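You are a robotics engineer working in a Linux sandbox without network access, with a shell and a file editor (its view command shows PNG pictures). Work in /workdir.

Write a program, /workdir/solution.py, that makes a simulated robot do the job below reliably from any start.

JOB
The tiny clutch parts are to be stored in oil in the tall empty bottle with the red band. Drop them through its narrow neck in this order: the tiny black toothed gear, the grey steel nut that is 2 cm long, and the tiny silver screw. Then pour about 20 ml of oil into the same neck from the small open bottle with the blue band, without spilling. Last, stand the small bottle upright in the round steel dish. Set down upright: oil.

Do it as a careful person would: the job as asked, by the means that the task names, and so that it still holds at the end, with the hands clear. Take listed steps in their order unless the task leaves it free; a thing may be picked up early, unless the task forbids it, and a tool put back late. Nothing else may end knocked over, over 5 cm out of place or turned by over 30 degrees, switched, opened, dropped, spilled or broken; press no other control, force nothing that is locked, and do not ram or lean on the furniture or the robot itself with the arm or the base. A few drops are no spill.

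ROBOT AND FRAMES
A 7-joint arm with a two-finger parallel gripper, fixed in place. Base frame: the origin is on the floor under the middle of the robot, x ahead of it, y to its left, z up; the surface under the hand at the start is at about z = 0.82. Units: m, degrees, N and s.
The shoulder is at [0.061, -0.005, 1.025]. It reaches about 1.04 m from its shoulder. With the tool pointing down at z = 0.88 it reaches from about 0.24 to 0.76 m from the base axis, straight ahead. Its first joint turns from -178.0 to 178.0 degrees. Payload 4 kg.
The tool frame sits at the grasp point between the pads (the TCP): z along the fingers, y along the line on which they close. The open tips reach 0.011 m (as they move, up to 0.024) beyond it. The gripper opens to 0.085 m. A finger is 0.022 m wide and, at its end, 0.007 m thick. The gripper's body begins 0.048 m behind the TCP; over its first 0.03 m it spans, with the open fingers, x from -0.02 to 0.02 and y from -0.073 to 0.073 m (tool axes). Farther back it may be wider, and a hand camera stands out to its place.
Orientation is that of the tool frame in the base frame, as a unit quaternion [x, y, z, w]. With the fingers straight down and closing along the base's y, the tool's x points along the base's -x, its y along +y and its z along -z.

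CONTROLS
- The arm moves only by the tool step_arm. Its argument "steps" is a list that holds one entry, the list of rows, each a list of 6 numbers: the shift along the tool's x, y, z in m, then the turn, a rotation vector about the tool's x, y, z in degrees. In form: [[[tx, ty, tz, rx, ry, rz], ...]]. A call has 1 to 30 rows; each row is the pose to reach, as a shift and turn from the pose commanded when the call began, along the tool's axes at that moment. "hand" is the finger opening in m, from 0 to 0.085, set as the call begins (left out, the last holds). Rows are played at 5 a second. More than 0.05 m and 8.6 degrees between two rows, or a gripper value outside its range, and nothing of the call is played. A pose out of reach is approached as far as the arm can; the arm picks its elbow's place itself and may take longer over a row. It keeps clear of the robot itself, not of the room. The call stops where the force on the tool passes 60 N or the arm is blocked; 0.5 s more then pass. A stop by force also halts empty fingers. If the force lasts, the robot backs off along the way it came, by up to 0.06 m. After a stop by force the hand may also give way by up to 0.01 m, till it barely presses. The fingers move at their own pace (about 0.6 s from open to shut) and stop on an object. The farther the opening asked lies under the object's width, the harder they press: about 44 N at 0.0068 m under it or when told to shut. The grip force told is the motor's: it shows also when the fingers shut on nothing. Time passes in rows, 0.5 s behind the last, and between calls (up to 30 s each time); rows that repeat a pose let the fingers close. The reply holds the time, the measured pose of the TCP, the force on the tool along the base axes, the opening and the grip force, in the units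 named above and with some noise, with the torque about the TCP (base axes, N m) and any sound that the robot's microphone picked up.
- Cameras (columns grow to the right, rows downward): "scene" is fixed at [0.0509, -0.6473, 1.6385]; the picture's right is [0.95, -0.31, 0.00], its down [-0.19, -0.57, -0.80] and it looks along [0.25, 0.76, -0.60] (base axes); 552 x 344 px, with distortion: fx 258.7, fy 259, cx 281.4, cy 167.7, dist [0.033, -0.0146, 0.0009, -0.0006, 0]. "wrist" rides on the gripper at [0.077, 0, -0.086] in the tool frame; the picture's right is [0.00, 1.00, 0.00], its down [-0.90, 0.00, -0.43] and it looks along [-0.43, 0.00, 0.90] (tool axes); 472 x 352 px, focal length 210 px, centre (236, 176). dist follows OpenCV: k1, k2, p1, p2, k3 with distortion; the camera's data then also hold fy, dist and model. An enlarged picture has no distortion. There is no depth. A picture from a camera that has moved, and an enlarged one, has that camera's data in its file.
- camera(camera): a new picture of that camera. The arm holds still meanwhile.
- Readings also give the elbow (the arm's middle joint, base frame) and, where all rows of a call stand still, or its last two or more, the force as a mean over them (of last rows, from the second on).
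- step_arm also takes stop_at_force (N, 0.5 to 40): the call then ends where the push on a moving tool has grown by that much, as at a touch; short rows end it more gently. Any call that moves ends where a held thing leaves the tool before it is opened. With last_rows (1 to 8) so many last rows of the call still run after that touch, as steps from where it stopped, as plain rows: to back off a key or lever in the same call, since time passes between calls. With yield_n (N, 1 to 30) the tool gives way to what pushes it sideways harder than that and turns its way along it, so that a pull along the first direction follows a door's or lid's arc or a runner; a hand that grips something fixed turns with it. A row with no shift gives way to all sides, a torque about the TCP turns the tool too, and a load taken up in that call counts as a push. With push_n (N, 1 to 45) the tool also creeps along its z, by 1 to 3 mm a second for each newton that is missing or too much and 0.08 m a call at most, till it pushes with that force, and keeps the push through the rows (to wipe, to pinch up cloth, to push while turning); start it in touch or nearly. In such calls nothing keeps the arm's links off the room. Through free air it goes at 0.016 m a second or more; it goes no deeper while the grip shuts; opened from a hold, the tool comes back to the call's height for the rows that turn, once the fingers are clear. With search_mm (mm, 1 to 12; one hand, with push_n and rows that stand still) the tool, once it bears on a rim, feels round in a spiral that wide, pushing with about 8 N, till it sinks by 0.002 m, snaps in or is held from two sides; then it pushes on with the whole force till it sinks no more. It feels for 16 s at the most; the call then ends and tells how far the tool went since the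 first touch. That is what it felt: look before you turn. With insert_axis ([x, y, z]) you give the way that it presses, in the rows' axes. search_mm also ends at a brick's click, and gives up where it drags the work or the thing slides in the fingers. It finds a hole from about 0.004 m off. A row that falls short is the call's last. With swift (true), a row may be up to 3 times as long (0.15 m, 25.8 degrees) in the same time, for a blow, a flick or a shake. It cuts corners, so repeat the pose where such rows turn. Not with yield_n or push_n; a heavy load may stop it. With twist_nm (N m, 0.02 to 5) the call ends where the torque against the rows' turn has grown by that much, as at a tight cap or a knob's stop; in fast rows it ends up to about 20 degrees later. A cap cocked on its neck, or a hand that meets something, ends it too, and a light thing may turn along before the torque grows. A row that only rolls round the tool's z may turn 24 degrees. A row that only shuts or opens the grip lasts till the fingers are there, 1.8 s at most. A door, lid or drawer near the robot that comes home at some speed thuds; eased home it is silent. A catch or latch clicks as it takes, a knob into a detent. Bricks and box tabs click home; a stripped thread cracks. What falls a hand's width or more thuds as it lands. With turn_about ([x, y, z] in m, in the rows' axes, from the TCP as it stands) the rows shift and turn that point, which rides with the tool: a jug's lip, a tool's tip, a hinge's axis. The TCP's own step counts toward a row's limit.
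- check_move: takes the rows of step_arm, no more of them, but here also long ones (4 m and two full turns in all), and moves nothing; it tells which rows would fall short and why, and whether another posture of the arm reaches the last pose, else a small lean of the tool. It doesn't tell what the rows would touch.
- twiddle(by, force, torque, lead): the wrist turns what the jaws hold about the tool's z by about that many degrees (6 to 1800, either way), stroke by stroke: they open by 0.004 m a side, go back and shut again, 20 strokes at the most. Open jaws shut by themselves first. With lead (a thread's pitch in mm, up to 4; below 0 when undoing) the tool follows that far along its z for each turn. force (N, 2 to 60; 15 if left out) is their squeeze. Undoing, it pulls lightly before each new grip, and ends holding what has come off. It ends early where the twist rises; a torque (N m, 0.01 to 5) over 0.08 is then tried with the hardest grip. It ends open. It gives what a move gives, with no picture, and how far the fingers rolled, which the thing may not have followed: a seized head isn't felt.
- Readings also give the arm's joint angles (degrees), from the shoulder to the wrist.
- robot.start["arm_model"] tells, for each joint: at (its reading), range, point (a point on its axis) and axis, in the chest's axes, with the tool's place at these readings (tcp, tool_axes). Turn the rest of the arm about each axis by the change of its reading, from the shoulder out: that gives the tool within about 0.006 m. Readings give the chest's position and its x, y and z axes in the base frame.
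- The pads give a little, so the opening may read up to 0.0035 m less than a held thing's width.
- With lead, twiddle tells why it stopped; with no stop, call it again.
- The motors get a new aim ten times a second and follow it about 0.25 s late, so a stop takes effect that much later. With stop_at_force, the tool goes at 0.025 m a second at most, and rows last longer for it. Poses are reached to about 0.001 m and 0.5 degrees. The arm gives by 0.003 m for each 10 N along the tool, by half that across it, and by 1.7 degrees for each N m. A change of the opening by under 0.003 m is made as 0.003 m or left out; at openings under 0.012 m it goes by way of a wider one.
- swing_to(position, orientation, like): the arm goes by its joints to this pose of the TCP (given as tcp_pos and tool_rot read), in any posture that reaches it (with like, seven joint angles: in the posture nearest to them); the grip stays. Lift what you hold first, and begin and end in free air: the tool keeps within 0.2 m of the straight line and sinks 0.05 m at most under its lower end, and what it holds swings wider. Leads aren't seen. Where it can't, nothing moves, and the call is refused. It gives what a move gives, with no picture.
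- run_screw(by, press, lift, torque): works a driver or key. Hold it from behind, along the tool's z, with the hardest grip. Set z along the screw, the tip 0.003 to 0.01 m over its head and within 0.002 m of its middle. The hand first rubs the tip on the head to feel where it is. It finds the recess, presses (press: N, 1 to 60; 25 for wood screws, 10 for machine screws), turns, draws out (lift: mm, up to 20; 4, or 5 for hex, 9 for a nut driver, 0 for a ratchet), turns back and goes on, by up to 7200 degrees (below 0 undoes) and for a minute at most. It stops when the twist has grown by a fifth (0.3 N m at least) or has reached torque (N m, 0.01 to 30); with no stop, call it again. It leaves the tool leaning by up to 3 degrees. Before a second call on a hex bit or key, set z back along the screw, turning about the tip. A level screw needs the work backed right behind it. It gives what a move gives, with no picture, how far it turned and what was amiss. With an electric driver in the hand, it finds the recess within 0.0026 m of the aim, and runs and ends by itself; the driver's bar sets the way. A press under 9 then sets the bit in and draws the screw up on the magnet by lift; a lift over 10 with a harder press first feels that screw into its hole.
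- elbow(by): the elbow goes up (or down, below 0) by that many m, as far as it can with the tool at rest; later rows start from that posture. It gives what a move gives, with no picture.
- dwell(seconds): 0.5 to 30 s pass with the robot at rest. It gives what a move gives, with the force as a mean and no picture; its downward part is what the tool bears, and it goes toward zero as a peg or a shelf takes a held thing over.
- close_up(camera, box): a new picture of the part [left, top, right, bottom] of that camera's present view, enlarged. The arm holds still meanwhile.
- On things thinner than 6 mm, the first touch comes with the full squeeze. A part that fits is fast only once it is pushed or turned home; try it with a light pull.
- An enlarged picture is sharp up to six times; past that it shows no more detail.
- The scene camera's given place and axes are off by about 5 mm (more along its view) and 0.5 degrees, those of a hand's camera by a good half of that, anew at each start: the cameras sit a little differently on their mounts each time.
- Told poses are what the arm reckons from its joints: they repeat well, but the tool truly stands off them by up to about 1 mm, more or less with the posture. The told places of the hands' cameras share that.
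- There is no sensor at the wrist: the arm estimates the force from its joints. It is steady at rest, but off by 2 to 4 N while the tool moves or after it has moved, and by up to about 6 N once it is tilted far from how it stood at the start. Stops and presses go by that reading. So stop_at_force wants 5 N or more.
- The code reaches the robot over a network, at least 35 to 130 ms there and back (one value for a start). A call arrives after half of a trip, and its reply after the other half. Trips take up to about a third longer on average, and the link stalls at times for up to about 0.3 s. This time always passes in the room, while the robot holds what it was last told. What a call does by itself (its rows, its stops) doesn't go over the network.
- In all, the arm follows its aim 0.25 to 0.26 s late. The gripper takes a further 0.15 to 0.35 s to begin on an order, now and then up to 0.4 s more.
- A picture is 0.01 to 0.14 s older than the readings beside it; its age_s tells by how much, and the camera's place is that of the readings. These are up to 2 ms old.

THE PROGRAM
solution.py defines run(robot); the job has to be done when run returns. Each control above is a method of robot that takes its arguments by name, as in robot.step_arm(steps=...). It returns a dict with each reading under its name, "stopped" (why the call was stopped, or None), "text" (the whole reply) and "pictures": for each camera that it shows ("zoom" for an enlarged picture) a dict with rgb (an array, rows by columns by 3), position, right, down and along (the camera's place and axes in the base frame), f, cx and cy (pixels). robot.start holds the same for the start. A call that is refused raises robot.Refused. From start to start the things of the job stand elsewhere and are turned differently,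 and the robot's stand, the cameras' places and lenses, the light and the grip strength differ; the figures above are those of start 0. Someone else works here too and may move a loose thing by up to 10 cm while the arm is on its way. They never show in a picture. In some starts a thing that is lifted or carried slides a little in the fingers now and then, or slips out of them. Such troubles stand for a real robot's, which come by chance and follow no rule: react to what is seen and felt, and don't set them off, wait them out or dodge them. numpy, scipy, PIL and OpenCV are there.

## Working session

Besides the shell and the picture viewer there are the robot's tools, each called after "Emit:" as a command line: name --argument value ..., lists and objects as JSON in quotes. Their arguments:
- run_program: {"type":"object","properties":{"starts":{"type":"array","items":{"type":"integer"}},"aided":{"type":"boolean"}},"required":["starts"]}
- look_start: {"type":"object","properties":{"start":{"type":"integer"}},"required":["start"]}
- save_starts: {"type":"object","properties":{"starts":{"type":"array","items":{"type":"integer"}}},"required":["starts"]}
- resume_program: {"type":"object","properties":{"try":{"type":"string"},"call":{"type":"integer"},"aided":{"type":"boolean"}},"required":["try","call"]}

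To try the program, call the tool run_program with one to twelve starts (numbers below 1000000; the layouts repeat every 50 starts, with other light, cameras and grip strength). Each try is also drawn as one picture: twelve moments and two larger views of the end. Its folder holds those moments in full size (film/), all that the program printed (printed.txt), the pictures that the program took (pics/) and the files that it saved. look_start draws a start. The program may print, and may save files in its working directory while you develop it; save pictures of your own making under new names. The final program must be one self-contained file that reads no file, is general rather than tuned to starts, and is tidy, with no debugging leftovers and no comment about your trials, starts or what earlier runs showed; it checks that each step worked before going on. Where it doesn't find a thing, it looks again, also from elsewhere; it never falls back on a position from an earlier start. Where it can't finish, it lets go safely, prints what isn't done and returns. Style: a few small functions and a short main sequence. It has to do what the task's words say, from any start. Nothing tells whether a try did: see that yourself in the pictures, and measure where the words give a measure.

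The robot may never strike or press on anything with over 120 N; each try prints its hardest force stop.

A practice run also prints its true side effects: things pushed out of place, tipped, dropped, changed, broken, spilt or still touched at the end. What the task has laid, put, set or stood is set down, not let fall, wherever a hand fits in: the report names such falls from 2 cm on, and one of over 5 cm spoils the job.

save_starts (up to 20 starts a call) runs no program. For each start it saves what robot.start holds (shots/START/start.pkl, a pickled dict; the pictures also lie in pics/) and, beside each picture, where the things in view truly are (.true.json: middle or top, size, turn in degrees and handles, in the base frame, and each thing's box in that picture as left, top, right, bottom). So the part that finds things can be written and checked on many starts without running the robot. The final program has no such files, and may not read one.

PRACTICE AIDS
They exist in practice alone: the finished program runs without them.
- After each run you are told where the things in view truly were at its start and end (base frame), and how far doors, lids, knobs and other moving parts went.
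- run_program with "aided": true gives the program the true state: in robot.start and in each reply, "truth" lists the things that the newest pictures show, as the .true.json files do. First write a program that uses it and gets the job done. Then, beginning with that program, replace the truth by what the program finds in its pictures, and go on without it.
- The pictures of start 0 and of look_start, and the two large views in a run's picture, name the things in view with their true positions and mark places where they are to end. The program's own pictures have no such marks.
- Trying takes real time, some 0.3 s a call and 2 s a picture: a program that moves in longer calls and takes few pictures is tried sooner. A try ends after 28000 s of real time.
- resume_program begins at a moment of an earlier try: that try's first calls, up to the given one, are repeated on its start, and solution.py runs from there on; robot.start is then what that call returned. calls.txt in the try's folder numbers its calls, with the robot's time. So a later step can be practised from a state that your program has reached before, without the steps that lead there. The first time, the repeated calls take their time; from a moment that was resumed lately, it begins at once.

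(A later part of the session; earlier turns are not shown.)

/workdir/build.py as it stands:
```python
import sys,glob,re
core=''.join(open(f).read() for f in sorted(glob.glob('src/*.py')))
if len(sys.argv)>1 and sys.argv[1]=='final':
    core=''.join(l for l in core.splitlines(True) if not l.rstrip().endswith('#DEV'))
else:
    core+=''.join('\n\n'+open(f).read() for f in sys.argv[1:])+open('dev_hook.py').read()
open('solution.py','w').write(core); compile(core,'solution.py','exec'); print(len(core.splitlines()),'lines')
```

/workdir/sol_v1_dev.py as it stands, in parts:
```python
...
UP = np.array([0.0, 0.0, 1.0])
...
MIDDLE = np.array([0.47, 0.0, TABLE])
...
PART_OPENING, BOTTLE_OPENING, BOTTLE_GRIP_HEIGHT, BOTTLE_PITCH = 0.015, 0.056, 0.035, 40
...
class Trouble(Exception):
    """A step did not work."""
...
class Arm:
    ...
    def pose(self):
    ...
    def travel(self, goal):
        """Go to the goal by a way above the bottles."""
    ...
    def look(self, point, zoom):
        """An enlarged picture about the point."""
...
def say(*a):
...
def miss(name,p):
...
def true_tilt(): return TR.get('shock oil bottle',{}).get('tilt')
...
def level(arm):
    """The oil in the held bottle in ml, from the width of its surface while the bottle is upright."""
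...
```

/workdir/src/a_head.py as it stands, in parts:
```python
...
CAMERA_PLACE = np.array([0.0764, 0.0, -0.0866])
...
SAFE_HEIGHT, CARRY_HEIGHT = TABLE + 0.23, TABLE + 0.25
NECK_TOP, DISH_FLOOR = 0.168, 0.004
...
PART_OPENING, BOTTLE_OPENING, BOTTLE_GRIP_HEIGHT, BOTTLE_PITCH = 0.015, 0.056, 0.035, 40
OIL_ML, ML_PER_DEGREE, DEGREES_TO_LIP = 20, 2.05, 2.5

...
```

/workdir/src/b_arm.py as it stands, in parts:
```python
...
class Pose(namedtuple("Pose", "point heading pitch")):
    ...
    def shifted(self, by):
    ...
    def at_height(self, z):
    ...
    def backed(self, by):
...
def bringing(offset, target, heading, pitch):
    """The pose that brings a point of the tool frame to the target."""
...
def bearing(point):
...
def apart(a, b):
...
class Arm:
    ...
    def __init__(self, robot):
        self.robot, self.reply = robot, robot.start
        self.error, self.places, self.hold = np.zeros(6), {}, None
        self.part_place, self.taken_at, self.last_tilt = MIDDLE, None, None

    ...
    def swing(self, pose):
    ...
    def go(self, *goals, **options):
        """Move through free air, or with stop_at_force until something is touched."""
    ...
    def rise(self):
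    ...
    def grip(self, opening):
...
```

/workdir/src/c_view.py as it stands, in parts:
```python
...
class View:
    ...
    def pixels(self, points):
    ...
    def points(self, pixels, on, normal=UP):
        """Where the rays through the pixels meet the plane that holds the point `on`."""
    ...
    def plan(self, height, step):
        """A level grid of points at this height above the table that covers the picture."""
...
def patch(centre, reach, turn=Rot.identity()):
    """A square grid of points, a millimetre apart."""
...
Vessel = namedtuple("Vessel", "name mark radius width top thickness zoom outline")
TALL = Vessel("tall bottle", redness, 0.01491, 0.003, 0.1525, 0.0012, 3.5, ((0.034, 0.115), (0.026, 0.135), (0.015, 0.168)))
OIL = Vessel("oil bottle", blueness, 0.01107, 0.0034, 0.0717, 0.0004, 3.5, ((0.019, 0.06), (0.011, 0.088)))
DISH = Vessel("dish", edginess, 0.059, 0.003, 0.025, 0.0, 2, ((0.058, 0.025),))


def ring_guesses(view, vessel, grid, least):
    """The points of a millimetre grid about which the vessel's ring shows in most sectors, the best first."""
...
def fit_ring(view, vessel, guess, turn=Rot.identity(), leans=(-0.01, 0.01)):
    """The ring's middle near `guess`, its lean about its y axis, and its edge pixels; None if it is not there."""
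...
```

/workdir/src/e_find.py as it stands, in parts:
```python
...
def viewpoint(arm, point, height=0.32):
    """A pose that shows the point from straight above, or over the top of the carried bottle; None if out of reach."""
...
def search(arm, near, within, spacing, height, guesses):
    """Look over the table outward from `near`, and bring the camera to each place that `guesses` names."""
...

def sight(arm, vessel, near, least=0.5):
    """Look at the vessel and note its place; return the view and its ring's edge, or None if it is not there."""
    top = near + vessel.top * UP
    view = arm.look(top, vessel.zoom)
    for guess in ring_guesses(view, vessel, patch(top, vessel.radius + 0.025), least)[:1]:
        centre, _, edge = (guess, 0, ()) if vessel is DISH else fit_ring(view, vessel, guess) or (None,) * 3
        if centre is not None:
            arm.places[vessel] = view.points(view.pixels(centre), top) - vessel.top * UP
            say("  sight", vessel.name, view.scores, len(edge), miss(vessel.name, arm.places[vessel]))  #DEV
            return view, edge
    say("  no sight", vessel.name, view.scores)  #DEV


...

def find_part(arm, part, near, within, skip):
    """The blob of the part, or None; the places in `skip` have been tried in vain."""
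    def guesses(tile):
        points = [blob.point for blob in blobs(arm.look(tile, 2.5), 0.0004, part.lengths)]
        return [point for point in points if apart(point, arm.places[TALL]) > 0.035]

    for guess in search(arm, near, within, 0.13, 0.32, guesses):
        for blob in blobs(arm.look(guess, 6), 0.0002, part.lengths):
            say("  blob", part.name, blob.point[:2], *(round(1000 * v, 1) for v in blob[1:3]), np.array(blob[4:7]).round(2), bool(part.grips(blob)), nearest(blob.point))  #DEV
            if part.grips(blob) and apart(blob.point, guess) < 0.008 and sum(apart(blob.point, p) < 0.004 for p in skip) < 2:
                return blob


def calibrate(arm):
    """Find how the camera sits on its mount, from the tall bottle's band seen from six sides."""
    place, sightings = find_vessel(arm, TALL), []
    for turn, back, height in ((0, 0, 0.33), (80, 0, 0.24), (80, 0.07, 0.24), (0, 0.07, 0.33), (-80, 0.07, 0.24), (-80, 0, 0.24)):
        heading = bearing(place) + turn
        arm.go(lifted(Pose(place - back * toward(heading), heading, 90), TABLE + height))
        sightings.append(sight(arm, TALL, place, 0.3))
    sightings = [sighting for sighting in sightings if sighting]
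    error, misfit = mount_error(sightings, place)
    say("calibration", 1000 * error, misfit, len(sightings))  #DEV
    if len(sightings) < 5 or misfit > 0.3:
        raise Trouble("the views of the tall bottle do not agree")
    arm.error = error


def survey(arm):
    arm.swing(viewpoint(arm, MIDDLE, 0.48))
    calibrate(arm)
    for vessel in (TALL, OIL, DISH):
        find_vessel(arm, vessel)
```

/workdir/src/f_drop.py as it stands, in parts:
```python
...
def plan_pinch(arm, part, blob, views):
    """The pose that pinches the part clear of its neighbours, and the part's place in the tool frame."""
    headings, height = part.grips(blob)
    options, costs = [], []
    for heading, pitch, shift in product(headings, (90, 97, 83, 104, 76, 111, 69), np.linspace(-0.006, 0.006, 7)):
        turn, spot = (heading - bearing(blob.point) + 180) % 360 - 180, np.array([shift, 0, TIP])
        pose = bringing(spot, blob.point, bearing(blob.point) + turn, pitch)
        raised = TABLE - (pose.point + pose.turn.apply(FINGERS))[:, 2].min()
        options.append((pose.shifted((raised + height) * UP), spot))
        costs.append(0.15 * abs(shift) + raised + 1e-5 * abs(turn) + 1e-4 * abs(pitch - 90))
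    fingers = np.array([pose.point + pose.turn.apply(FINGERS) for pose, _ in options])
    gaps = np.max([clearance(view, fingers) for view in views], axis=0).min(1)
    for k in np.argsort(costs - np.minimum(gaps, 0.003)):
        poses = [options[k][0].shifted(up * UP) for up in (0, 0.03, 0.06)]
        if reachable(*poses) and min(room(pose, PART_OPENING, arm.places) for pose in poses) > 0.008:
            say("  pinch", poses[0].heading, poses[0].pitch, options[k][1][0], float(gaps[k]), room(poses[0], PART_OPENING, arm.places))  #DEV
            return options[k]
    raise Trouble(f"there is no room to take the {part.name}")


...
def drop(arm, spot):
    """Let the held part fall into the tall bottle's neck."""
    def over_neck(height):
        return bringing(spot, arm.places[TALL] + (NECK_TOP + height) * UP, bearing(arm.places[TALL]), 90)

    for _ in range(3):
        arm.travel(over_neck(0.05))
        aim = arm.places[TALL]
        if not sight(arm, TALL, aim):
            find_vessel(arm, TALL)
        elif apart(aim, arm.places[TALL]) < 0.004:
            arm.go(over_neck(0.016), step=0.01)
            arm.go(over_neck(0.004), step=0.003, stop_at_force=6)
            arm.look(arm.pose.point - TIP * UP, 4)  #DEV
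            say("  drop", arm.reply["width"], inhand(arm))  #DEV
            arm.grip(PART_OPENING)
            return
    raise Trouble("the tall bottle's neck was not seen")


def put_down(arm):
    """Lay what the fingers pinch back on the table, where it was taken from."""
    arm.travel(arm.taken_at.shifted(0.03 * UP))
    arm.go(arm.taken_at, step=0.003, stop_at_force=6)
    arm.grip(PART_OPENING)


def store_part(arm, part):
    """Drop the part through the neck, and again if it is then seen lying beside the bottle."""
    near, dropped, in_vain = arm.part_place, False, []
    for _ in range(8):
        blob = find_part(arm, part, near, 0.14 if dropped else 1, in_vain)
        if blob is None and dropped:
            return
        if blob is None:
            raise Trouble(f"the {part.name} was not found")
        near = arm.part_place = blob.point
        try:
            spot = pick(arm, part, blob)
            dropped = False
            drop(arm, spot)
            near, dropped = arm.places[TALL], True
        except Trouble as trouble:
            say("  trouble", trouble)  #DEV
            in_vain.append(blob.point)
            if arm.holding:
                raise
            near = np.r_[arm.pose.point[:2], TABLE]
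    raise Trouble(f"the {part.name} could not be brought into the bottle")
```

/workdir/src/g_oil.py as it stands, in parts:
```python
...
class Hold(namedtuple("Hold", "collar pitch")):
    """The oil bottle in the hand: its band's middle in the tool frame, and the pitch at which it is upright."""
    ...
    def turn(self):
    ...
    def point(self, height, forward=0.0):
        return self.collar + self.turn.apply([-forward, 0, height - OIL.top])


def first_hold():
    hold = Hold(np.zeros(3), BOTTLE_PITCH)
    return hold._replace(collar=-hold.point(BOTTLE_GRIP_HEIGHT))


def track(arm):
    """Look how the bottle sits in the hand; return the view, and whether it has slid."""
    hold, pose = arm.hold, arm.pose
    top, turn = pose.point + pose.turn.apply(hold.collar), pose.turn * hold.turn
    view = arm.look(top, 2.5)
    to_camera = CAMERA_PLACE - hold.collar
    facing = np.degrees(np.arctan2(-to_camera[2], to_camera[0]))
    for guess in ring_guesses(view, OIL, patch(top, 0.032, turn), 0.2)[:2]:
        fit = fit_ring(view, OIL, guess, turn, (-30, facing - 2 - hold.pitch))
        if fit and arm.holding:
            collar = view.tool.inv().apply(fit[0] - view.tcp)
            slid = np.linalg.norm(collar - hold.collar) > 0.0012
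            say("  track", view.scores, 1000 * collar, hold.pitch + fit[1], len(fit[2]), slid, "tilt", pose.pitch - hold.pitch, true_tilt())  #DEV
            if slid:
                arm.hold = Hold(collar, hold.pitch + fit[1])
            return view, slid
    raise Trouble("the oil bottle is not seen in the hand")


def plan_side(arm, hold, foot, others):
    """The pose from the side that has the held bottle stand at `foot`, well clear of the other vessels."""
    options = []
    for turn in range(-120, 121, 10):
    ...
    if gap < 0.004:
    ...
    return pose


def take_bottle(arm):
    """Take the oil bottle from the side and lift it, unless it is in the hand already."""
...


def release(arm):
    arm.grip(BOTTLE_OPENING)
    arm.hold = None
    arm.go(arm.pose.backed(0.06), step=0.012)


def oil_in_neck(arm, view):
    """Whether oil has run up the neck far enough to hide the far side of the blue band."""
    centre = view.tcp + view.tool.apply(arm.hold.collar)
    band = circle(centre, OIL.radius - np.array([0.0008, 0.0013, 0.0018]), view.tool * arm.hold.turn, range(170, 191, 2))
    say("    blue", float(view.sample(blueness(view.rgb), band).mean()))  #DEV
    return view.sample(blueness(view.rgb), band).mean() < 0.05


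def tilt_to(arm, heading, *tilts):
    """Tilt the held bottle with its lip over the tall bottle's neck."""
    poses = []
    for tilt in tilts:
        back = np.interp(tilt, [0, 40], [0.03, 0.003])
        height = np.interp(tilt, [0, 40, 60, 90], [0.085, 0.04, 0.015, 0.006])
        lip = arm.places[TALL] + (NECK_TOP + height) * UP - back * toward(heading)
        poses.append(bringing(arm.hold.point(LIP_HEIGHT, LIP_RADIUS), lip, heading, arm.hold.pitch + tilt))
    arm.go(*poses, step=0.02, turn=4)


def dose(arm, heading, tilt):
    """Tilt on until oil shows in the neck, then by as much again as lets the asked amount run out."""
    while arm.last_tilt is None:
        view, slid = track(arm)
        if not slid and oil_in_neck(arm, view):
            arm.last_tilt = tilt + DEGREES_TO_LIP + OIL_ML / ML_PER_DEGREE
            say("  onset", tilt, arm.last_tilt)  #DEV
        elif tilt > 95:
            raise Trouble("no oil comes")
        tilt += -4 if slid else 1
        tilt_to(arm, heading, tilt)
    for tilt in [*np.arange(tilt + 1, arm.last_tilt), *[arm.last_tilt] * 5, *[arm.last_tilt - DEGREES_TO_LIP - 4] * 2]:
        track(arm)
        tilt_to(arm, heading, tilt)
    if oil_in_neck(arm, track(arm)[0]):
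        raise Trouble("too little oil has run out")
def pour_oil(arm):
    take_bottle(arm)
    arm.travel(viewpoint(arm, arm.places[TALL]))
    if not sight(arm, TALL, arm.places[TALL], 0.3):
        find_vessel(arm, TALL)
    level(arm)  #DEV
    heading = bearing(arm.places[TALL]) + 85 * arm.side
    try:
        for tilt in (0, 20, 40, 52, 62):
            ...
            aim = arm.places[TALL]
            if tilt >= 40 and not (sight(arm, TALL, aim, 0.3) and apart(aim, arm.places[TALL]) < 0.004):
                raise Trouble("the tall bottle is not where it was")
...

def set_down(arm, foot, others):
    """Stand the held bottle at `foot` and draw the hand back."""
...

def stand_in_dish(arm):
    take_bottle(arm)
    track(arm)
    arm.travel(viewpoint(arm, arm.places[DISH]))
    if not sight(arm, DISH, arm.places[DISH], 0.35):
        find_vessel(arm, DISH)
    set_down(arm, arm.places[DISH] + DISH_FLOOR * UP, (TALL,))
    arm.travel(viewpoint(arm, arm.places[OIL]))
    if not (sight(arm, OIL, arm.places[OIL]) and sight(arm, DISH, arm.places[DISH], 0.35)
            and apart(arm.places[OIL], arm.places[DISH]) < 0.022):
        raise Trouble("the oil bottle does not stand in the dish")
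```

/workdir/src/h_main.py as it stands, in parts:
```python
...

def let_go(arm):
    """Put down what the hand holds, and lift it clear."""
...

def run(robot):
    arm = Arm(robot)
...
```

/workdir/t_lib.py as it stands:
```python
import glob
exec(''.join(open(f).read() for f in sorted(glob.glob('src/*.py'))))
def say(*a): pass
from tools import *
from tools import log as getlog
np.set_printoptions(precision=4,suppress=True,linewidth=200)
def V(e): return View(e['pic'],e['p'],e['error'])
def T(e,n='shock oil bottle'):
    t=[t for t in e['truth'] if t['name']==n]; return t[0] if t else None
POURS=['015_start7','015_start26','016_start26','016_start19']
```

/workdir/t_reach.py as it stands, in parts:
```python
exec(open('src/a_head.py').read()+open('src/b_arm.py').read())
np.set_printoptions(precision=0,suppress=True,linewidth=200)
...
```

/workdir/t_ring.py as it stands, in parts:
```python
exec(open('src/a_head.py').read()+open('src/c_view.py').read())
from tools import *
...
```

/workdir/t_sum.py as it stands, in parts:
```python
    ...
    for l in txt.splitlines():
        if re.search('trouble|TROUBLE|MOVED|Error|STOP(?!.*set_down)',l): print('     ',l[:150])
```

```bash
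cd /workdir && grep -h "sight dish" runs/01[89]*/log.txt | awk '{print $3}' | tr '\n' ' '; python - <<'E'
import re
def sub(f,a,b):
    s=open(f).read(); assert s.count(a)==1,(f,a,s.count(a)); open(f,'w').write(s.replace(a,b))
sub('src/c_view.py','''DISH = Vessel("dish", edginess, 0.059, 0.003, 0.025, 0.0, 2, ((0.058, 0.025),))
''','''DISH = Vessel("dish", edginess, 0.059, 0.003, 0.025, 0.0, 2, ((0.058, 0.025),))
CUES = {TALL: (TALL._replace(mark=edginess, radius=0.0355, top=0.112), TALL), OIL: (OIL,), DISH: (DISH,)}
''')
s=open('src/e_find.py').read()
i=s.index('def sight('); j=s.index('def find_part(')
s=s[:i]+'''def sight(arm, vessel, near):
    """Look at the vessel and note its place; return the view and its ring's edge, or None if it is not there."""
    top = near + vessel.top * UP
    for closer in (1, 1.7):
        view = arm.look(top, closer * vessel.zoom)
        for guess in ring_guesses(view, vessel, patch(top, vessel.radius + 0.025), 0.55 if vessel is DISH else 0.3)[:1]:
            centre, _, edge = (guess, 0, ()) if vessel is DISH else fit_ring(view, vessel, guess) or (None,) * 3
            if centre is not None:
                arm.places[vessel] = view.points(view.pixels(centre), top) - vessel.top * UP
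                say("  sight", vessel.name, closer, view.scores, len(edge), miss(vessel.name, arm.places[vessel]), round(1000 * (centre - top)[2], 1))  #DEV
                return view, edge
    say("  no sight", vessel.name, view.scores)  #DEV


def find_vessel(arm, vessel):
    """Look for the vessel where it last stood, then all over the table; return its place."""
    def guesses(tile):
        view = arm.look(tile, 1.8)
        return [guess for cue in CUES[vessel] for guess in ring_guesses(view, cue, view.plan(cue.top, 0.001), least)[:2]]

    near = arm.places.get(vessel, MIDDLE)
    if vessel in arm.places and viewpoint(arm, near):
        arm.travel(viewpoint(arm, near))
        if sight(arm, vessel, near):
            return arm.places[vessel]
    for height, least in ((0.48, 0.55), (0.38, 0.3)):
        for guess in search(arm, near, 1, 0.2, height, guesses):
            if sight(arm, vessel, guess):
                return arm.places[vessel]
    raise Trouble(f"the {vessel.name} was not found")


'''+s[j:]
s=s.replace('sight(arm, TALL, place, 0.3)','sight(arm, TALL, place)')
open('src/e_find.py','w').write(s)
sub('src/f_drop.py','product(headings, (90, 97, 83, 104, 76, 111, 69), np.linspace(-0.006, 0.006, 7))','product(headings, (90, 93, 87, 97, 83, 104, 76, 111, 69), np.linspace(-0.006, 0.006, 7))')
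sub('src/f_drop.py','costs.append(0.15 * abs(shift) + raised +','costs.append(0.15 * abs(shift) + 2 * raised +')

sub('src/g_oil.py','''        return self.collar + self.turn.apply([-forward, 0, height - OIL.top])
''','''        return self.collar + self.turn.apply([-forward, 0, height - OIL.top])

    @property
    def firm(self):
        return np.linalg.norm(self.point(BOTTLE_GRIP_HEIGHT)) < 0.015 and abs(self.pitch - BOTTLE_PITCH) < 25
''')
s=open('src/g_oil.py').read()
i=s.index('    for guess in ring_guesses(view, OIL, patch(top, 0.032'); j=s.index('def plan_side(')
s=s[:i]+'''    for lower in (0, 0.01, 0.02, 0.03, 0.04, -0.01):
        for guess in ring_guesses(view, OIL, patch(top - lower * turn.apply(UP), 0.032, turn), 0.2)[:2]:
            fit = fit_ring(view, OIL, guess, turn, (-30, facing - 2 - hold.pitch))
            if fit and len(fit[2]) > 50 and arm.holding:
                collar = view.tool.inv().apply(fit[0] - view.tcp)
                slid = np.linalg.norm(collar - hold.collar) > 0.0012
                say("  track", lower, view.scores, 1000 * collar, hold.pitch + fit[1], len(fit[2]), slid, "tilt", pose.pitch - hold.pitch, true_tilt())  #DEV
                if slid:
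                    arm.hold = Hold(collar, hold.pitch + fit[1])
                return view, slid
    raise Trouble("the oil bottle is not seen in the hand")


'''+s[j:]
open('src/g_oil.py','w').write(s)
E
grep -h "  track" runs/01[89]*/log.txt | sed 's/.*\] *\([-0-9.]*\) \([0-9]*\) \(True\|False\).*/\2/' | sort -n | uniq -c | head -20; grep -h "  track.*True" runs/01[89]*/log.txt
```

```text
[1.0063] [0.828] [0.8185] [1.0067] [0.698 [0.9526] [1.0065] [0.9403] [0.9205] [1.0066] [0.6874] [0.8933] [1.0065] [1.0063] [0.9161] [0.8089] [1.0066] [0.9499] [0.9579]       2 63
      1 64
      2 65
      5 67
      5 68
      7 69
     12 70
     16 71
     15 72
      7 73
      4 74
      9 75
      6 76
      4 77
      5 78
      2 79
      2 80
      1 81
      1 85
      2 86
  track [1.0077 0.2036] [ 22.3291  -0.1842 -26.8886] 40.83 90 True tilt -0.07619 1
  track [1.0077 0.2111] [ 22.7052  -0.1824 -30.6952] 38.79 90 True tilt -0.00233 2
  track [1.0078 0.2452 0.2213] [ 27.2412  -0.1511 -24.4456] 39.91 90 True tilt 0.01719 0
  track [1.0073] [ 27.0564  -0.1877 -24.3911] 39.64 90 True tilt 0.05098 0
```

```bash
cd /workdir && python - <<'E'
def sub(f,a,b):
    s=open(f).read(); assert s.count(a)==1,(f,a,s.count(a)); open(f,'w').write(s.replace(a,b))
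def cut(f,a,b,new):
    s=open(f).read(); i=s.index(a); j=s.index(b,i) if b else len(s); open(f,'w').write(s[:i]+new+s[j:])
G='src/g_oil.py'
sub(G,'''
    @property
    def firm(self):
        return np.linalg.norm(self.point(BOTTLE_GRIP_HEIGHT)) < 0.015 and abs(self.pitch - BOTTLE_PITCH) < 25
''','')
cut(G,'def track(','def plan_side(','''def held_band(arm, view):
    """The hold that the view shows, or None."""
    hold = arm.hold
    top, turn = view.tcp + view.tool.apply(hold.collar), view.tool * hold.turn
    to_camera = CAMERA_PLACE - hold.collar
    facing = np.degrees(np.arctan2(-to_camera[2], to_camera[0]))
    for lower in (0, 0.01, 0.02, 0.03, 0.04, -0.01):
        for guess in ring_guesses(view, OIL, patch(top - lower * turn.apply(UP), 0.032, turn), 0.2)[:2]:
            fit = fit_ring(view, OIL, guess, turn, (-30, facing - 2 - hold.pitch))
            if fit and len(fit[2]) > 50:
                say("  track", lower, view.scores, 1000 * view.tool.inv().apply(fit[0] - view.tcp), hold.pitch + fit[1], len(fit[2]), np.linalg.norm(fit[0] - top) > 0.0012, "tilt", arm.pose.pitch - hold.pitch, true_tilt())  #DEV
                return Hold(view.tool.inv().apply(fit[0] - view.tcp), hold.pitch + fit[1])


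def track(arm):
    """Look how the bottle sits in the hand; return the view, and whether it has slid."""
    view = arm.look(arm.pose.point + arm.pose.turn.apply(arm.hold.collar), 2.5)
    hold = held_band(arm, view)
    slid = hold and np.linalg.norm(hold.collar - arm.hold.collar) > 0.0012
    if slid:
        arm.hold = hold
    arm.firm = (hold and arm.holding and abs(hold.pitch - BOTTLE_PITCH) < 25
                and np.linalg.norm(hold.point(BOTTLE_GRIP_HEIGHT)) < 0.015)
    if not arm.firm:
        raise Trouble("the oil bottle does not stay in the hand as it was taken")
    return view, slid


''')
cut(G,'def take_bottle(','def oil_in_neck(','''def release(arm):
    arm.grip(BOTTLE_OPENING if arm.hold else PART_OPENING)
    arm.hold = None
    arm.go(arm.pose.backed(0.06), step=0.012)


def let_go(arm):
    """Put what the fingers hold back where it was taken from, and lift the hand clear."""
    if arm.holding:
        pose = arm.taken_at
        if arm.hold:
            pose = bringing(arm.hold.point(0), arm.places[OIL], pose.heading, arm.hold.pitch)
        if np.linalg.norm(arm.pose.point - arm.taken_at.point) > 0.04:
            arm.travel(pose.shifted(0.04 * UP))
        arm.go(pose.shifted(-0.005 * UP), step=0.003, stop_at_force=6)
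    if arm.holding or arm.hold:
        release(arm)
    arm.rise()


def take_bottle(arm):
    """Take the oil bottle from the side and lift it, unless it sits firmly in the hand already."""
    if arm.hold and arm.holding and arm.firm:
        return
    let_go(arm)
    arm.grip(BOTTLE_OPENING)
    place = find_vessel(arm, OIL)
    pose = plan_side(arm, first_hold(), place, (TALL, DISH))
    arm.travel(pose.backed(0.06).at_height(CARRY_HEIGHT))
    arm.swing(pose.backed(0.06).at_height(CARRY_HEIGHT))
    arm.go(pose.backed(0.06), step=0.03)
    if not sight(arm, OIL, place) or apart(place, arm.places[OIL]) > 0.005:
        raise Trouble("the oil bottle is not where it was")
    arm.taken_at = pose.shifted((arm.places[OIL] - place) / 2)
    arm.go(arm.taken_at, step=0.012)
    arm.grip(0.0)
    say("  gripped bottle", arm.reply["width"], arm.reply["finger_force"])  #DEV
    arm.hold, arm.firm = first_hold(), False
    if not 0.033 < arm.reply["width"] < 0.041:
        release(arm)
        raise Trouble("the oil bottle was not caught")
    track(arm)
    arm.go(arm.taken_at.shifted(0.03 * UP), step=0.01)
    track(arm)


''')
sub(G,'''    arm.travel(viewpoint(arm, arm.places[TALL]))
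    if not sight(arm, TALL, arm.places[TALL], 0.3):
        find_vessel(arm, TALL)
    level(arm)  #DEV
    heading = bearing(arm.places[TALL]) + 85 * arm.side
''','''    heading = bearing(find_vessel(arm, TALL)) + 85 * arm.side
    level(arm)  #DEV
''')
sub(G,'sight(arm, TALL, aim, 0.3)','sight(arm, TALL, aim)')
cut(G,'def set_down(',None,'''def stand_in_dish(arm):
    take_bottle(arm)
    foot = find_vessel(arm, DISH) + DISH_FLOOR * UP
    arm.travel(plan_side(arm, arm.hold, foot, [TALL]).shifted(0.07 * UP))
    for height in (0.012, -0.01):
        track(arm)
        pose = plan_side(arm, arm.hold, foot, [TALL])
        arm.go(pose.shifted(height * UP), step=0.003, stop_at_force=6)
    say("  set", 1000 * (arm.pose.point - pose.point), arm.reply["stopped"])  #DEV
    if arm.pose.point[2] > pose.point[2] + 0.007:
        raise Trouble("something is under the oil bottle")
    arm.places[OIL] = arm.places[DISH]
    release(arm)
    if apart(find_vessel(arm, OIL), find_vessel(arm, DISH)) > 0.022:
        raise Trouble("the oil bottle does not stand in the dish")
''')
cut('src/f_drop.py','def put_down(','def store_part(','')
cut('src/h_main.py','def let_go(','def run(','')
sub('src/b_arm.py','self.error, self.places, self.hold = np.zeros(6), {}, None','self.error, self.places, self.hold, self.firm = np.zeros(6), {}, None, False')
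sub('src/a_head.py','OIL_ML, ML_PER_DEGREE, DEGREES_TO_LIP = 20, 2.05, 2.5','OIL_ML, ML_PER_DEGREE, DEGREES_TO_LIP = 20, 2.05, 2.8')
sub('src/e_find.py','''    for vessel in (TALL, OIL, DISH):
        find_vessel''','''    for vessel in (TALL, OIL, DISH):
        find_vessel''')
E
sed -i 's/STOP(?!.\*set_down)/STOP(?!.*(set_down|stand_in_dish))/' t_sum.py; python build.py
```

```text
931 lines
```

```bash
cd /workdir && sed -i 's/back = np.interp(tilt, \[0, 40\], \[0.03, 0.003\])/back = np.interp(tilt, [0, 40], [0.04, 0.003])/; s/\[0.085, 0.04, 0.015, 0.006\]/[0.11, 0.04, 0.015, 0.006]/' src/g_oil.py && python build.py
```

```text
931 lines
```

Emit:
run_program --starts '[3,8,1,6,13,15,22,27]' --aided true

```text
start 3: the program ran to its end; ended at 371 s after 287 calls; force stops 0; side effects: none; picture: runs/020_start3/film.png
truly, at the start (base frame, m): fuel bottle middle [0.473, 0.177, 0.904], turned -148.0 degrees; shock oil bottle middle [0.385, 0.199, 0.864], turned -162.0 degrees; steel parts dish middle [0.612, -0.254, 0.832], turned 69.0 degrees
truly, at the end (base frame, m): fuel bottle middle [0.473, 0.177, 0.904], turned -148.0 degrees; shock oil bottle middle [0.612, -0.254, 0.868], turned 179.0 degrees; steel parts dish middle [0.612, -0.254, 0.832], turned 69.0 degrees; nitro engine middle [0.752, -0.137, 0.865], turned -110.0 degrees; clutch shoe middle [0.717, 0.046, 0.822], turned -51.0 degrees; thrust ring middle [0.742, 0.034, 0.821], turned -90.0 degrees; rear foam wheel middle [0.809, 0.004, 0.85], turned -57.0 degrees; cup washer middle [0.733, 0.051, 0.821], turned -90.0 degrees; bench scale middle [0.83, -0.415, 0.829], turned -90.0 degrees; clutch shoe middle [0.719, 0.072, 0.822], turned -54.0 degrees; rear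 left suspension arm middle [0.833, 0.021, 0.839], turned to -0.0 degrees (shut 0.0, open 4.0); rear belt pulley middle [0.817, 0.057, 0.852], turned to 1.9 degrees (shut 0.0, open 360.0)
truly, parts that move: front left suspension arm turns from 0 (shut) to 4 (open) degrees: -0 at the start, -0 to -0 on the way, -0 at the end; front belt pulley turns from 0 (shut) to 360 (open) degrees: 1.4 at the start, 1.4 to 1.4 on the way, 1.4 at the end; tank lid turns from 0 (shut) to 85 (open) degrees: -0 at the start, -0 to -0 on the way, -0 at the end; front right suspension arm turns from 0 (shut) to 4 (open) degrees: -0 at the start, -0 to -0 on the way, -0 at the end; rear belt pulley turns from 0 (shut) to 360 (open) degrees: 1.9 at the start, 1.9 to 1.9 on the way, 1.9 at the end; bench scale tare button slides from 0 (shut) to 2 (open) mm: -0 at the start, -0 to -0 on the way, -0 at the end; rear left suspension arm turns from 0 (shut) to 4 (open) degrees: -0 at the start, -0 to -0 on the way, -0 at the end; front right steering knuckle turns from -18 (shut) to 18 (open) degrees: -0 at the start, -0 to -0 on the way, -0 at the end

start 8: the program ran to its end; ended at 363 s after 299 calls; force stops 0; side effects: none; picture: runs/020_start8/film.png
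truly, at the start (base frame, m): fuel bottle middle [0.492, 0.046, 0.904], turned -160.0 degrees; shock oil bottle middle [0.446, 0.306, 0.864], turned 90.0 degrees; steel parts dish middle [0.541, -0.399, 0.832], turned -62.0 degrees
truly, at the end (base frame, m): fuel bottle middle [0.492, 0.046, 0.904], turned -160.0 degrees; shock oil bottle middle [0.542, -0.398, 0.868], turned 20.0 degrees; steel parts dish middle [0.541, -0.399, 0.832], turned -62.0 degrees; nitro engine middle [0.702, -0.187, 0.865], turned -110.0 degrees; bench scale middle [0.78, -0.465, 0.829], turned -90.0 degrees; shop rag middle [0.663, -0.667, 0.823], its own corners [[0.558, -0.569, 0.823], [0.563, -0.766, 0.823], [0.761, -0.762, 0.824], [0.757, -0.565, 0.823]], 100% lying open
truly, parts that move: front left steering knuckle turns from -18 (shut) to 18 (open) degrees: -0 at the start, -0 to -0 on the way, -0 at the end; front left suspension arm turns from 0 (shut) to 4 (open) degrees: -0 at the start, -0 to -0 on the way, -0 at the end; tank lid turns from 0 (shut) to 85 (open) degrees: -0 at the start, -0 to -0 on the way, -0 at the end; rear belt pulley turns from 0 (shut) to 360 (open) degrees: 1.9 at the start, 1.9 to 1.9 on the way, 1.9 at the end; front right suspension arm turns from 0 (shut) to 4 (open) degrees: -0 at the start, -0 to -0 on the way, -0 at the end; front right tie rod turns from -20 (shut) to 20 (open) degrees: 0 at the start, 0 to 0 on the way, 0 at the end; front right steering knuckle turns from -18 (shut) to 18 (open) degrees: -0 at the start, -0 to -0 on the way, -0 at the end; front belt pulley turns from 0 (shut) to 360 (open) degrees: 1.4 at the start, 1.4 to 1.4 on the way, 1.4 at the end

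start 1: the program ran to its end; ended at 378 s after 293 calls; force stops 0; side effects: none; picture: runs/020_start1/film.png
truly, at the start (base frame, m): fuel bottle middle [0.443, 0.119, 0.904], turned -106.0 degrees; shock oil bottle middle [0.557, 0.176, 0.864], turned -123.0 degrees; steel parts dish middle [0.594, -0.172, 0.832], turned -23.0 degrees; front foam wheel middle [0.666, 0.223, 0.85], turned -57.0 degrees
truly, at the end (base frame, m): fuel bottle middle [0.443, 0.119, 0.904], turned -106.0 degrees; shock oil bottle middle [0.595, -0.172, 0.868], turned -100.0 degrees; steel parts dish middle [0.594, -0.172, 0.832], turned -23.0 degrees; nitro engine middle [0.752, -0.137, 0.865], turned -110.0 degrees; clutch shoe middle [0.717, 0.046, 0.822], turned -51.0 degrees; thrust ring middle [0.742, 0.034, 0.821], turned -90.0 degrees; cup washer middle [0.733, 0.051, 0.821], turned -90.0 degrees; clutch shoe middle [0.719, 0.072, 0.822], turned -54.0 degrees; rear foam wheel middle [0.809, 0.004, 0.85], turned -57.0 degrees; clutch bell middle [0.772, 0.058, 0.833], turned -90.0 degrees; flywheel middle [0.745, 0.096, 0.826], turned -54.0 degrees; battery box lid middle [0.768, 0.16, 0.86], turned -57.0 degrees; bench scale tare button middle [0.744, -0.47, 0.839], slid to -0.0 (shut 0.0, open 0.002)
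truly, parts that move: front left suspension arm turns from 0 (shut) to 4 (open) degrees: -0 at the start, -0 to -0 on the way, -0 at the end; front belt pulley turns from 0 (shut) to 360 (open) degrees: 1.4 at the start, 1.4 to 1.4 on the way, 1.4 at the end; tank lid turns from 0 (shut) to 85 (open) degrees: -0 at the start, -0 to -0 on the way, -0 at the end; front right suspension arm turns from 0 (shut) to 4 (open) degrees: -0 at the start, -0 to -0 on the way, -0 at the end; rear belt pulley turns from 0 (shut) to 360 (open) degrees: 1.9 at the start, 1.9 to 1.9 on the way, 1.9 at the end; rear left suspension arm turns from 0 (shut) to 4 (open) degrees: -0 at the start, -0 to -0 on the way, -0 at the end; rear left axle turns from 0 (shut) to 360 (open) degrees: -1 at the start, -1 to -1 on the way, -1 at the end; front left steering knuckle turns from -18 (shut) to 18 (open) degrees: -0 at the start, -0 to -0 on the way, -0 at the end

start 6: the program ran to its end; ended at 348 s after 286 calls; force stops 0; side effects: none; picture: runs/020_start6/film.png
truly, at the start (base frame, m): fuel bottle middle [0.447, 0.177, 0.904], turned 81.0 degrees; shock oil bottle middle [0.41, 0.099, 0.864], turned 120.0 degrees; steel parts dish middle [0.516, -0.362, 0.832], turned 13.0 degrees
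truly, at the end (base frame, m): fuel bottle middle [0.447, 0.177, 0.904], turned 81.0 degrees; shock oil bottle middle [0.514, -0.364, 0.868], turned -13.0 degrees; steel parts dish middle [0.516, -0.362, 0.832], turned 13.0 degrees; nitro engine middle [0.652, -0.137, 0.865], turned -110.0 degrees; bench scale middle [0.73, -0.415, 0.829], turned -90.0 degrees; shop rag middle [0.612, -0.617, 0.823], its own corners [[0.508, -0.519, 0.823], [0.513, -0.716, 0.823], [0.711, -0.712, 0.824], [0.706, -0.515, 0.823]], 100% lying open
truly, parts that move: front left suspension arm turns from 0 (shut) to 4 (open) degrees: -0 at the start, -0 to -0 on the way, -0 at the end; front belt pulley turns from 0 (shut) to 360 (open) degrees: 1.4 at the start, 1.4 to 1.4 on the way, 1.4 at the end; tank lid turns from 0 (shut) to 85 (open) degrees: -0 at the start, -0 to -0 on the way, -0 at the end; front right suspension arm turns from 0 (shut) to 4 (open) degrees: -0 at the start, -0 to -0 on the way, -0 at the end; front right steering knuckle turns from -18 (shut) to 18 (open) degrees: -0 at the start, -0 to -0 on the way, -0 at the end; rear belt pulley turns from 0 (shut) to 360 (open) degrees: 1.9 at the start, 1.9 to 1.9 on the way, 1.9 at the end; brake lever turns from 0 (shut) to 25 (open) degrees: -0 at the start, -0 to -0 on the way, -0 at the end; rear left suspension arm turns from 0 (shut) to 4 (open) degrees: -0 at the start, -0 to -0 on the way, -0 at the end

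start 13: the program ran to its end; ended at 392 s after 325 calls; force stops 0; side effects: none; picture: runs/020_start13/film.png
truly, at the start (base frame, m): fuel bottle middle [0.418, -0.019, 0.904], turned 91.0 degrees; shock oil bottle middle [0.521, 0.064, 0.864], turned 102.0 degrees; steel parts dish middle [0.591, -0.271, 0.832], turned -46.0 degrees
truly, at the end (base frame, m): fuel bottle middle [0.418, -0.02, 0.904], turned 91.0 degrees; shock oil bottle middle [0.593, -0.27, 0.868], turned 130.0 degrees; steel parts dish middle [0.591, -0.271, 0.832], turned -46.0 degrees; nitro engine middle [0.752, -0.187, 0.865], turned -110.0 degrees; clutch shoe middle [0.717, -0.004, 0.822], turned -51.0 degrees; thrust ring middle [0.742, -0.016, 0.821], turned -90.0 degrees; cup washer middle [0.733, 0.001, 0.821], turned -90.0 degrees; clutch shoe middle [0.719, 0.022, 0.822], turned -54.0 degrees; rear foam wheel middle [0.809, -0.046, 0.85], turned -57.0 degrees; clutch bell middle [0.772, 0.008, 0.833], turned -90.0 degrees; flywheel middle [0.745, 0.046, 0.826], turned -54.0 degrees; rear left suspension arm middle [0.833, -0.029, 0.839], turned to -0.0 degrees (shut 0.0, open 4.0); rear belt pulley middle [0.817, 0.007, 0.852], turned to 1.9 degrees (shut 0.0, open 360.0); exhaust coupler middle [0.731, 0.083, 0.833], turned -90.0 degrees; bench scale middle [0.83, -0.465, 0.829], turned -90.0 degrees; exhaust coupler middle [0.717, 0.1, 0.833], turned -90.0 degrees
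truly, parts that move: front left suspension arm turns from 0 (shut) to 4 (open) degrees: -0 at the start, -0 to -0 on the way, -0 at the end; tank lid turns from 0 (shut) to 85 (open) degrees: -0 at the start, -0 to -0 on the way, -0 at the end; rear belt pulley turns from 0 (shut) to 360 (open) degrees: 1.9 at the start, 1.9 to 1.9 on the way, 1.9 at the end; front left steering knuckle turns from -18 (shut) to 18 (open) degrees: -0 at the start, -0 to -0 on the way, -0 at the end; front belt pulley turns from 0 (shut) to 360 (open) degrees: 1.4 at the start, 1.4 to 1.4 on the way, 1.4 at the end; rear left suspension arm turns from 0 (shut) to 4 (open) degrees: -0 at the start, -0 to -0 on the way, -0 at the end; front right suspension arm turns from 0 (shut) to 4 (open) degrees: -0 at the start, -0 to -0 on the way, -0 at the end; front right steering knuckle turns from -18 (shut) to 18 (open) degrees: -0 at the start, -0 to -0 on the way, -0 at the end

start 15: the program ran to its end; ended at 382 s after 290 calls; force stops 0; side effects: none; picture: runs/020_start15/film.png
truly, at the start (base frame, m): fuel bottle middle [0.422, 0.015, 0.904], turned 68.0 degrees; shock oil bottle middle [0.312, 0.025, 0.864], turned 154.0 degrees; steel parts dish middle [0.56, -0.209, 0.832], turned -24.0 degrees
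truly, at the end (base frame, m): fuel bottle middle [0.422, 0.015, 0.904], turned 68.0 degrees; shock oil bottle middle [0.561, -0.208, 0.868], turned -135.0 degrees; steel parts dish middle [0.56, -0.209, 0.832], turned -24.0 degrees; nitro engine middle [0.702, -0.137, 0.865], turned -110.0 degrees; clutch shoe middle [0.667, 0.046, 0.822], turned -51.0 degrees; thrust ring middle [0.692, 0.034, 0.821], turned -90.0 degrees; cup washer middle [0.683, 0.051, 0.821], turned -90.0 degrees; rear foam wheel middle [0.759, 0.004, 0.85], turned -57.0 degrees; clutch shoe middle [0.669, 0.072, 0.822], turned -54.0 degrees; clutch bell middle [0.722, 0.058, 0.833], turned -90.0 degrees; flywheel middle [0.695, 0.096, 0.826], turned -54.0 degrees; rear left suspension arm middle [0.783, 0.021, 0.839], turned to -0.0 degrees (shut 0.0, open 4.0); rear belt pulley middle [0.767, 0.057, 0.852], turned to 1.9 degrees (shut 0.0, open 360.0); exhaust coupler middle [0.667, 0.15, 0.833], turned -90.0 degrees; bench scale middle [0.78, -0.415, 0.829], turned -90.0 degrees
truly, parts that move: front belt pulley turns from 0 (shut) to 360 (open) degrees: 1.4 at the start, 1.4 to 1.4 on the way, 1.4 at the end; front left suspension arm turns from 0 (shut) to 4 (open) degrees: -0 at the start, -0 to -0 on the way, -0 at the end; rear belt pulley turns from 0 (shut) to 360 (open) degrees: 1.9 at the start, 1.9 to 1.9 on the way, 1.9 at the end; tank lid turns from 0 (shut) to 85 (open) degrees: -0 at the start, -0 to -0 on the way, -0 at the end; rear left suspension arm turns from 0 (shut) to 4 (open) degrees: -0 at the start, -0 to -0 on the way, -0 at the end; brake lever turns from 0 (shut) to 25 (open) degrees: -0 at the start, -0 to -0 on the way, -0 at the end; bench scale tare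 button slides from 0 (shut) to 2 (open) mm: -0 at the start, -0 to -0 on the way, -0 at the end; front left steering knuckle turns from -18 (shut) to 18 (open) degrees: -0 at the start, -0 to -0 on the way, -0 at the end

start 22: the program ran to its end; ended at 704 s after 414 calls; force stops 0; side effects: oil bottle tipped; spilled 10 ml or g; something was spilt; picture: runs/020_start22/film.png
truly, at the start (base frame, m): fuel bottle middle [0.519, -0.031, 0.904], turned -173.0 degrees; clutch nut middle [0.669, 0.104, 0.83], turned -80.0 degrees; shock oil bottle middle [0.314, 0.006, 0.864], turned 54.0 degrees; steel parts dish middle [0.564, -0.385, 0.832], turned -48.0 degrees
truly, at the end (base frame, m): fuel bottle middle [0.519, -0.031, 0.904], turned -173.0 degrees; shock oil bottle middle [0.31, 0.032, 0.839], turned 11.0 degrees; steel parts dish middle [0.564, -0.385, 0.832], turned -48.0 degrees; front foam wheel middle [0.616, 0.223, 0.85], turned -57.0 degrees; front left suspension arm middle [0.652, 0.239, 0.841], turned to -0.0 degrees (shut 0.0, open 4.0)
truly, parts that move: rear belt pulley turns from 0 (shut) to 360 (open) degrees: 1.9 at the start, 1.9 to 1.9 on the way, 1.9 at the end; front left suspension arm turns from 0 (shut) to 4 (open) degrees: -0 at the start, -0 to -0 on the way, -0 at the end; rear left suspension arm turns from 0 (shut) to 4 (open) degrees: -0 at the start, -0 to -0 on the way, -0 at the end; spur gear turns from 0 (shut) to 360 (open) degrees: 1.9 at the start, 1.9 to 1.9 on the way, 1.9 at the end; bench scale tare button slides from 0 (shut) to 2 (open) mm: -0 at the start, -0 to -0 on the way, -0 at the end; front right suspension arm turns from 0 (shut) to 4 (open) degrees: -0 at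 the start, -0 to -0 on the way, -0 at the end; front right steering knuckle turns from -18 (shut) to 18 (open) degrees: -0 at the start, -0 to -0 on the way, -0 at the end; front belt pulley turns from 0 (shut) to 360 (open) degrees: 1.4 at the start, 1.4 to 1.4 on the way, 1.4 at the end
Stopped, as the arm did not get where it was sent. Not done: pour the oil, stand the oil bottle in the dish.

start 27: the program ran to its end; ended at 341 s after 280 calls; force stops 0; side effects: none; picture: runs/020_start27/film.png
truly, at the start (base frame, m): fuel bottle middle [0.384, 0.063, 0.904], turned 177.0 degrees; clutch nut middle [0.669, 0.054, 0.83], turned -80.0 degrees; shock oil bottle middle [0.474, 0.09, 0.864], turned 75.0 degrees; steel parts dish middle [0.576, -0.454, 0.832], turned -129.0 degrees
truly, at the end (base frame, m): fuel bottle middle [0.384, 0.063, 0.904], turned 177.0 degrees; shock oil bottle middle [0.575, -0.45, 0.868], turned 104.0 degrees; steel parts dish middle [0.576, -0.454, 0.832], turned -129.0 degrees; nitro engine middle [0.702, -0.187, 0.865], turned -110.0 degrees; bench scale middle [0.78, -0.465, 0.829], turned -90.0 degrees; shop rag middle [0.662, -0.667, 0.823], its own corners [[0.558, -0.569, 0.823], [0.562, -0.766, 0.823], [0.761, -0.762, 0.824], [0.756, -0.565, 0.823]], 100% lying open; parts brush middle [0.825, -0.635, 0.837], turned -80.0 degrees; sanding arm middle [0.94, -0.394, 0.903], turned to -0.0 degrees (shut 0.0, open 18.0)
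truly, parts that move: front left steering knuckle turns from -18 (shut) to 18 (open) degrees: -0 at the start, -0 to -0 on the way, -0 at the end; front left suspension arm turns from 0 (shut) to 4 (open) degrees: -0 at the start, -0 to -0 on the way, -0 at the end; front belt pulley turns from 0 (shut) to 360 (open) degrees: 1.4 at the start, 1.4 to 1.4 on the way, 1.4 at the end; front left tie rod turns from -20 (shut) to 20 (open) degrees: 0 at the start, 0 to 0 on the way, 0 at the end; tank lid turns from 0 (shut) to 85 (open) degrees: -0 at the start, -0 to -0 on the way, -0 at the end; rear belt pulley turns from 0 (shut) to 360 (open) degrees: 1.9 at the start, 1.9 to 1.9 on the way, 1.9 at the end; rear left suspension arm turns from 0 (shut) to 4 (open) degrees: -0 at the start, -0 to -0 on the way, -0 at the end; front right suspension arm turns from 0 (shut) to 4 (open) degrees: -0 at the start, -0 to -0 on the way, -0 at the end
```

```bash
cd /workdir; python t_sum.py 020; sed -n '/STEP pour/,$p' runs/020_start22/log.txt | cut -c1-200 | head -70
```

```text
020_start1 parts ['4/8', '17/8', '19/6'] levels [(50.5, 50.5), (31.75, 31.75)] ml 18.8 onset ['77'] thuds 3 slides 1 cal ['0.114 6'] end 293 377.8
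        MOVED 125 pinion gear [0.442, 0.119, 0.828] [0.439, 0.121, 0.828]
020_start13 parts ['13/8', '11/8', '26/6'] levels [(42.0, 42.0), (22.0, 22.0)] ml 20.0 onset ['81'] thuds 3 slides 1 cal ['0.09517 6'] end 325 391.4
        MOVED 139 pinion gear [0.419, -0.019, 0.828] [0.413, -0.008, 0.828]
020_start15 parts ['4/8', '16/8', '16/6'] levels [(45.25, 45.25), (26.0, 26.0)] ml 19.2 onset ['79'] thuds 3 slides 0 cal ['0.1149 6'] end 290 381.7
020_start22 parts ['2/8', '14/8', '5/15'] levels [] ml None onset [] thuds 3 slides 1 cal ['0.07086 6'] end 414 704.1
      TROUBLE the oil bottle does not stay in the hand as it was taken <module><_run_code<_run_module_as_main
        STOP 171 play<let_go<take_bottle<pour_oil<attempt stopped in row 8: the force on the tool changed by as much as was aske [0.3175, -0.0081, 0.8745]
      TROUBLE the arm did not get where it was sent <module><_run_code<_run_module_as_main
      TROUBLE the arm did not get where it was sent <module><_run_code<_run_module_as_main
      TROUBLE the arm did not get where it was sent <module><_run_code<_run_module_as_main
020_start27 parts ['0/8', '18/8', '0/15'] levels [(43.5, 43.5), (25.5, 25.5)] ml 18.0 onset ['82'] thuds 3 slides 1 cal ['0.09448 6'] end 280 340.9
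020_start3 parts ['2/8', '23/8', '25/6'] levels [(51.5, 51.5), (33.75, 33.75)] ml 17.8 onset ['75'] thuds 3 slides 1 cal ['0.1356 6'] end 287 371
020_start6 parts ['5/8', '12/8', '14/6'] levels [(44.75, 44.75), (23.5, 23.5)] ml 21.2 onset ['81'] thuds 2 slides 2 cal ['0.09931 6'] end 286 348.3
        MOVED 111 pinion gear [0.447, 0.177, 0.828] [0.45, 0.173, 0.828]
020_start8 parts ['1/8', '1/23', '11/6'] levels [(47.5, 47.5), (25.25, 25.25)] ml 22.2 onset ['81'] thuds 3 slides 0 cal ['0.109 6'] end 299 363.1
STEP pour the oil 220.3
  sight oil bottle 1 [1.0081] 90 [-0.  -0.2] 0.2
  side 0.1312 -80
  sight oil bottle 1 [1.0079] 90 [ 0.1 -0.2] -0.1
  gripped bottle 0.0364 38.4
  track 0 [1.0075 0.2968 0.2355 0.2154 0.2057] [ 28.6702  -0.0473 -23.0782] 39.02 90 False tilt -0.422 0
  track 0 [0.364  0.3048] [  5.1347   0.0251 -22.0918] 27.82 76 True tilt 0.08654 16
TROUBLE the oil bottle does not stay in the hand as it was taken <module><_run_code<_run_module_as_main
  STOP 171 play<let_go<take_bottle<pour_oil<attempt stopped in row 8: the force on the tool changed by as much as was aske [0.3175, -0.0081, 0.8745]
  no sight oil bottle []
  no sight oil bottle [0.3031]
  no sight oil bottle [0.3351]
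  no sight oil bottle [0.4553 0.3027]
  no sight oil bottle [0.3528]
  no sight oil bottle []
  no sight oil bottle [0.3815]
TROUBLE the arm did not get where it was sent <module><_run_code<_run_module_as_main
  no sight oil bottle []
  no sight oil bottle [0.3081 0.3006]
  no sight oil bottle [0.3214]
  no sight oil bottle [0.3325]
  no sight oil bottle [0.3819 0.3469]
  no sight oil bottle [0.3312]
  no sight oil bottle []
  no sight oil bottle [0.3719]
TROUBLE the arm did not get where it was sent <module><_run_code<_run_module_as_main
  no sight oil bottle []
  no sight oil bottle [0.3137]
  no sight oil bottle [0.304]
  no sight oil bottle [0.3206]
  no sight oil bottle [0.3357]
  no sight oil bottle [0.3458]
  no sight oil bottle []
  no sight oil bottle [0.3898]
TROUBLE the arm did not get where it was sent <module><_run_code<_run_module_as_main
end 414 704.1
```

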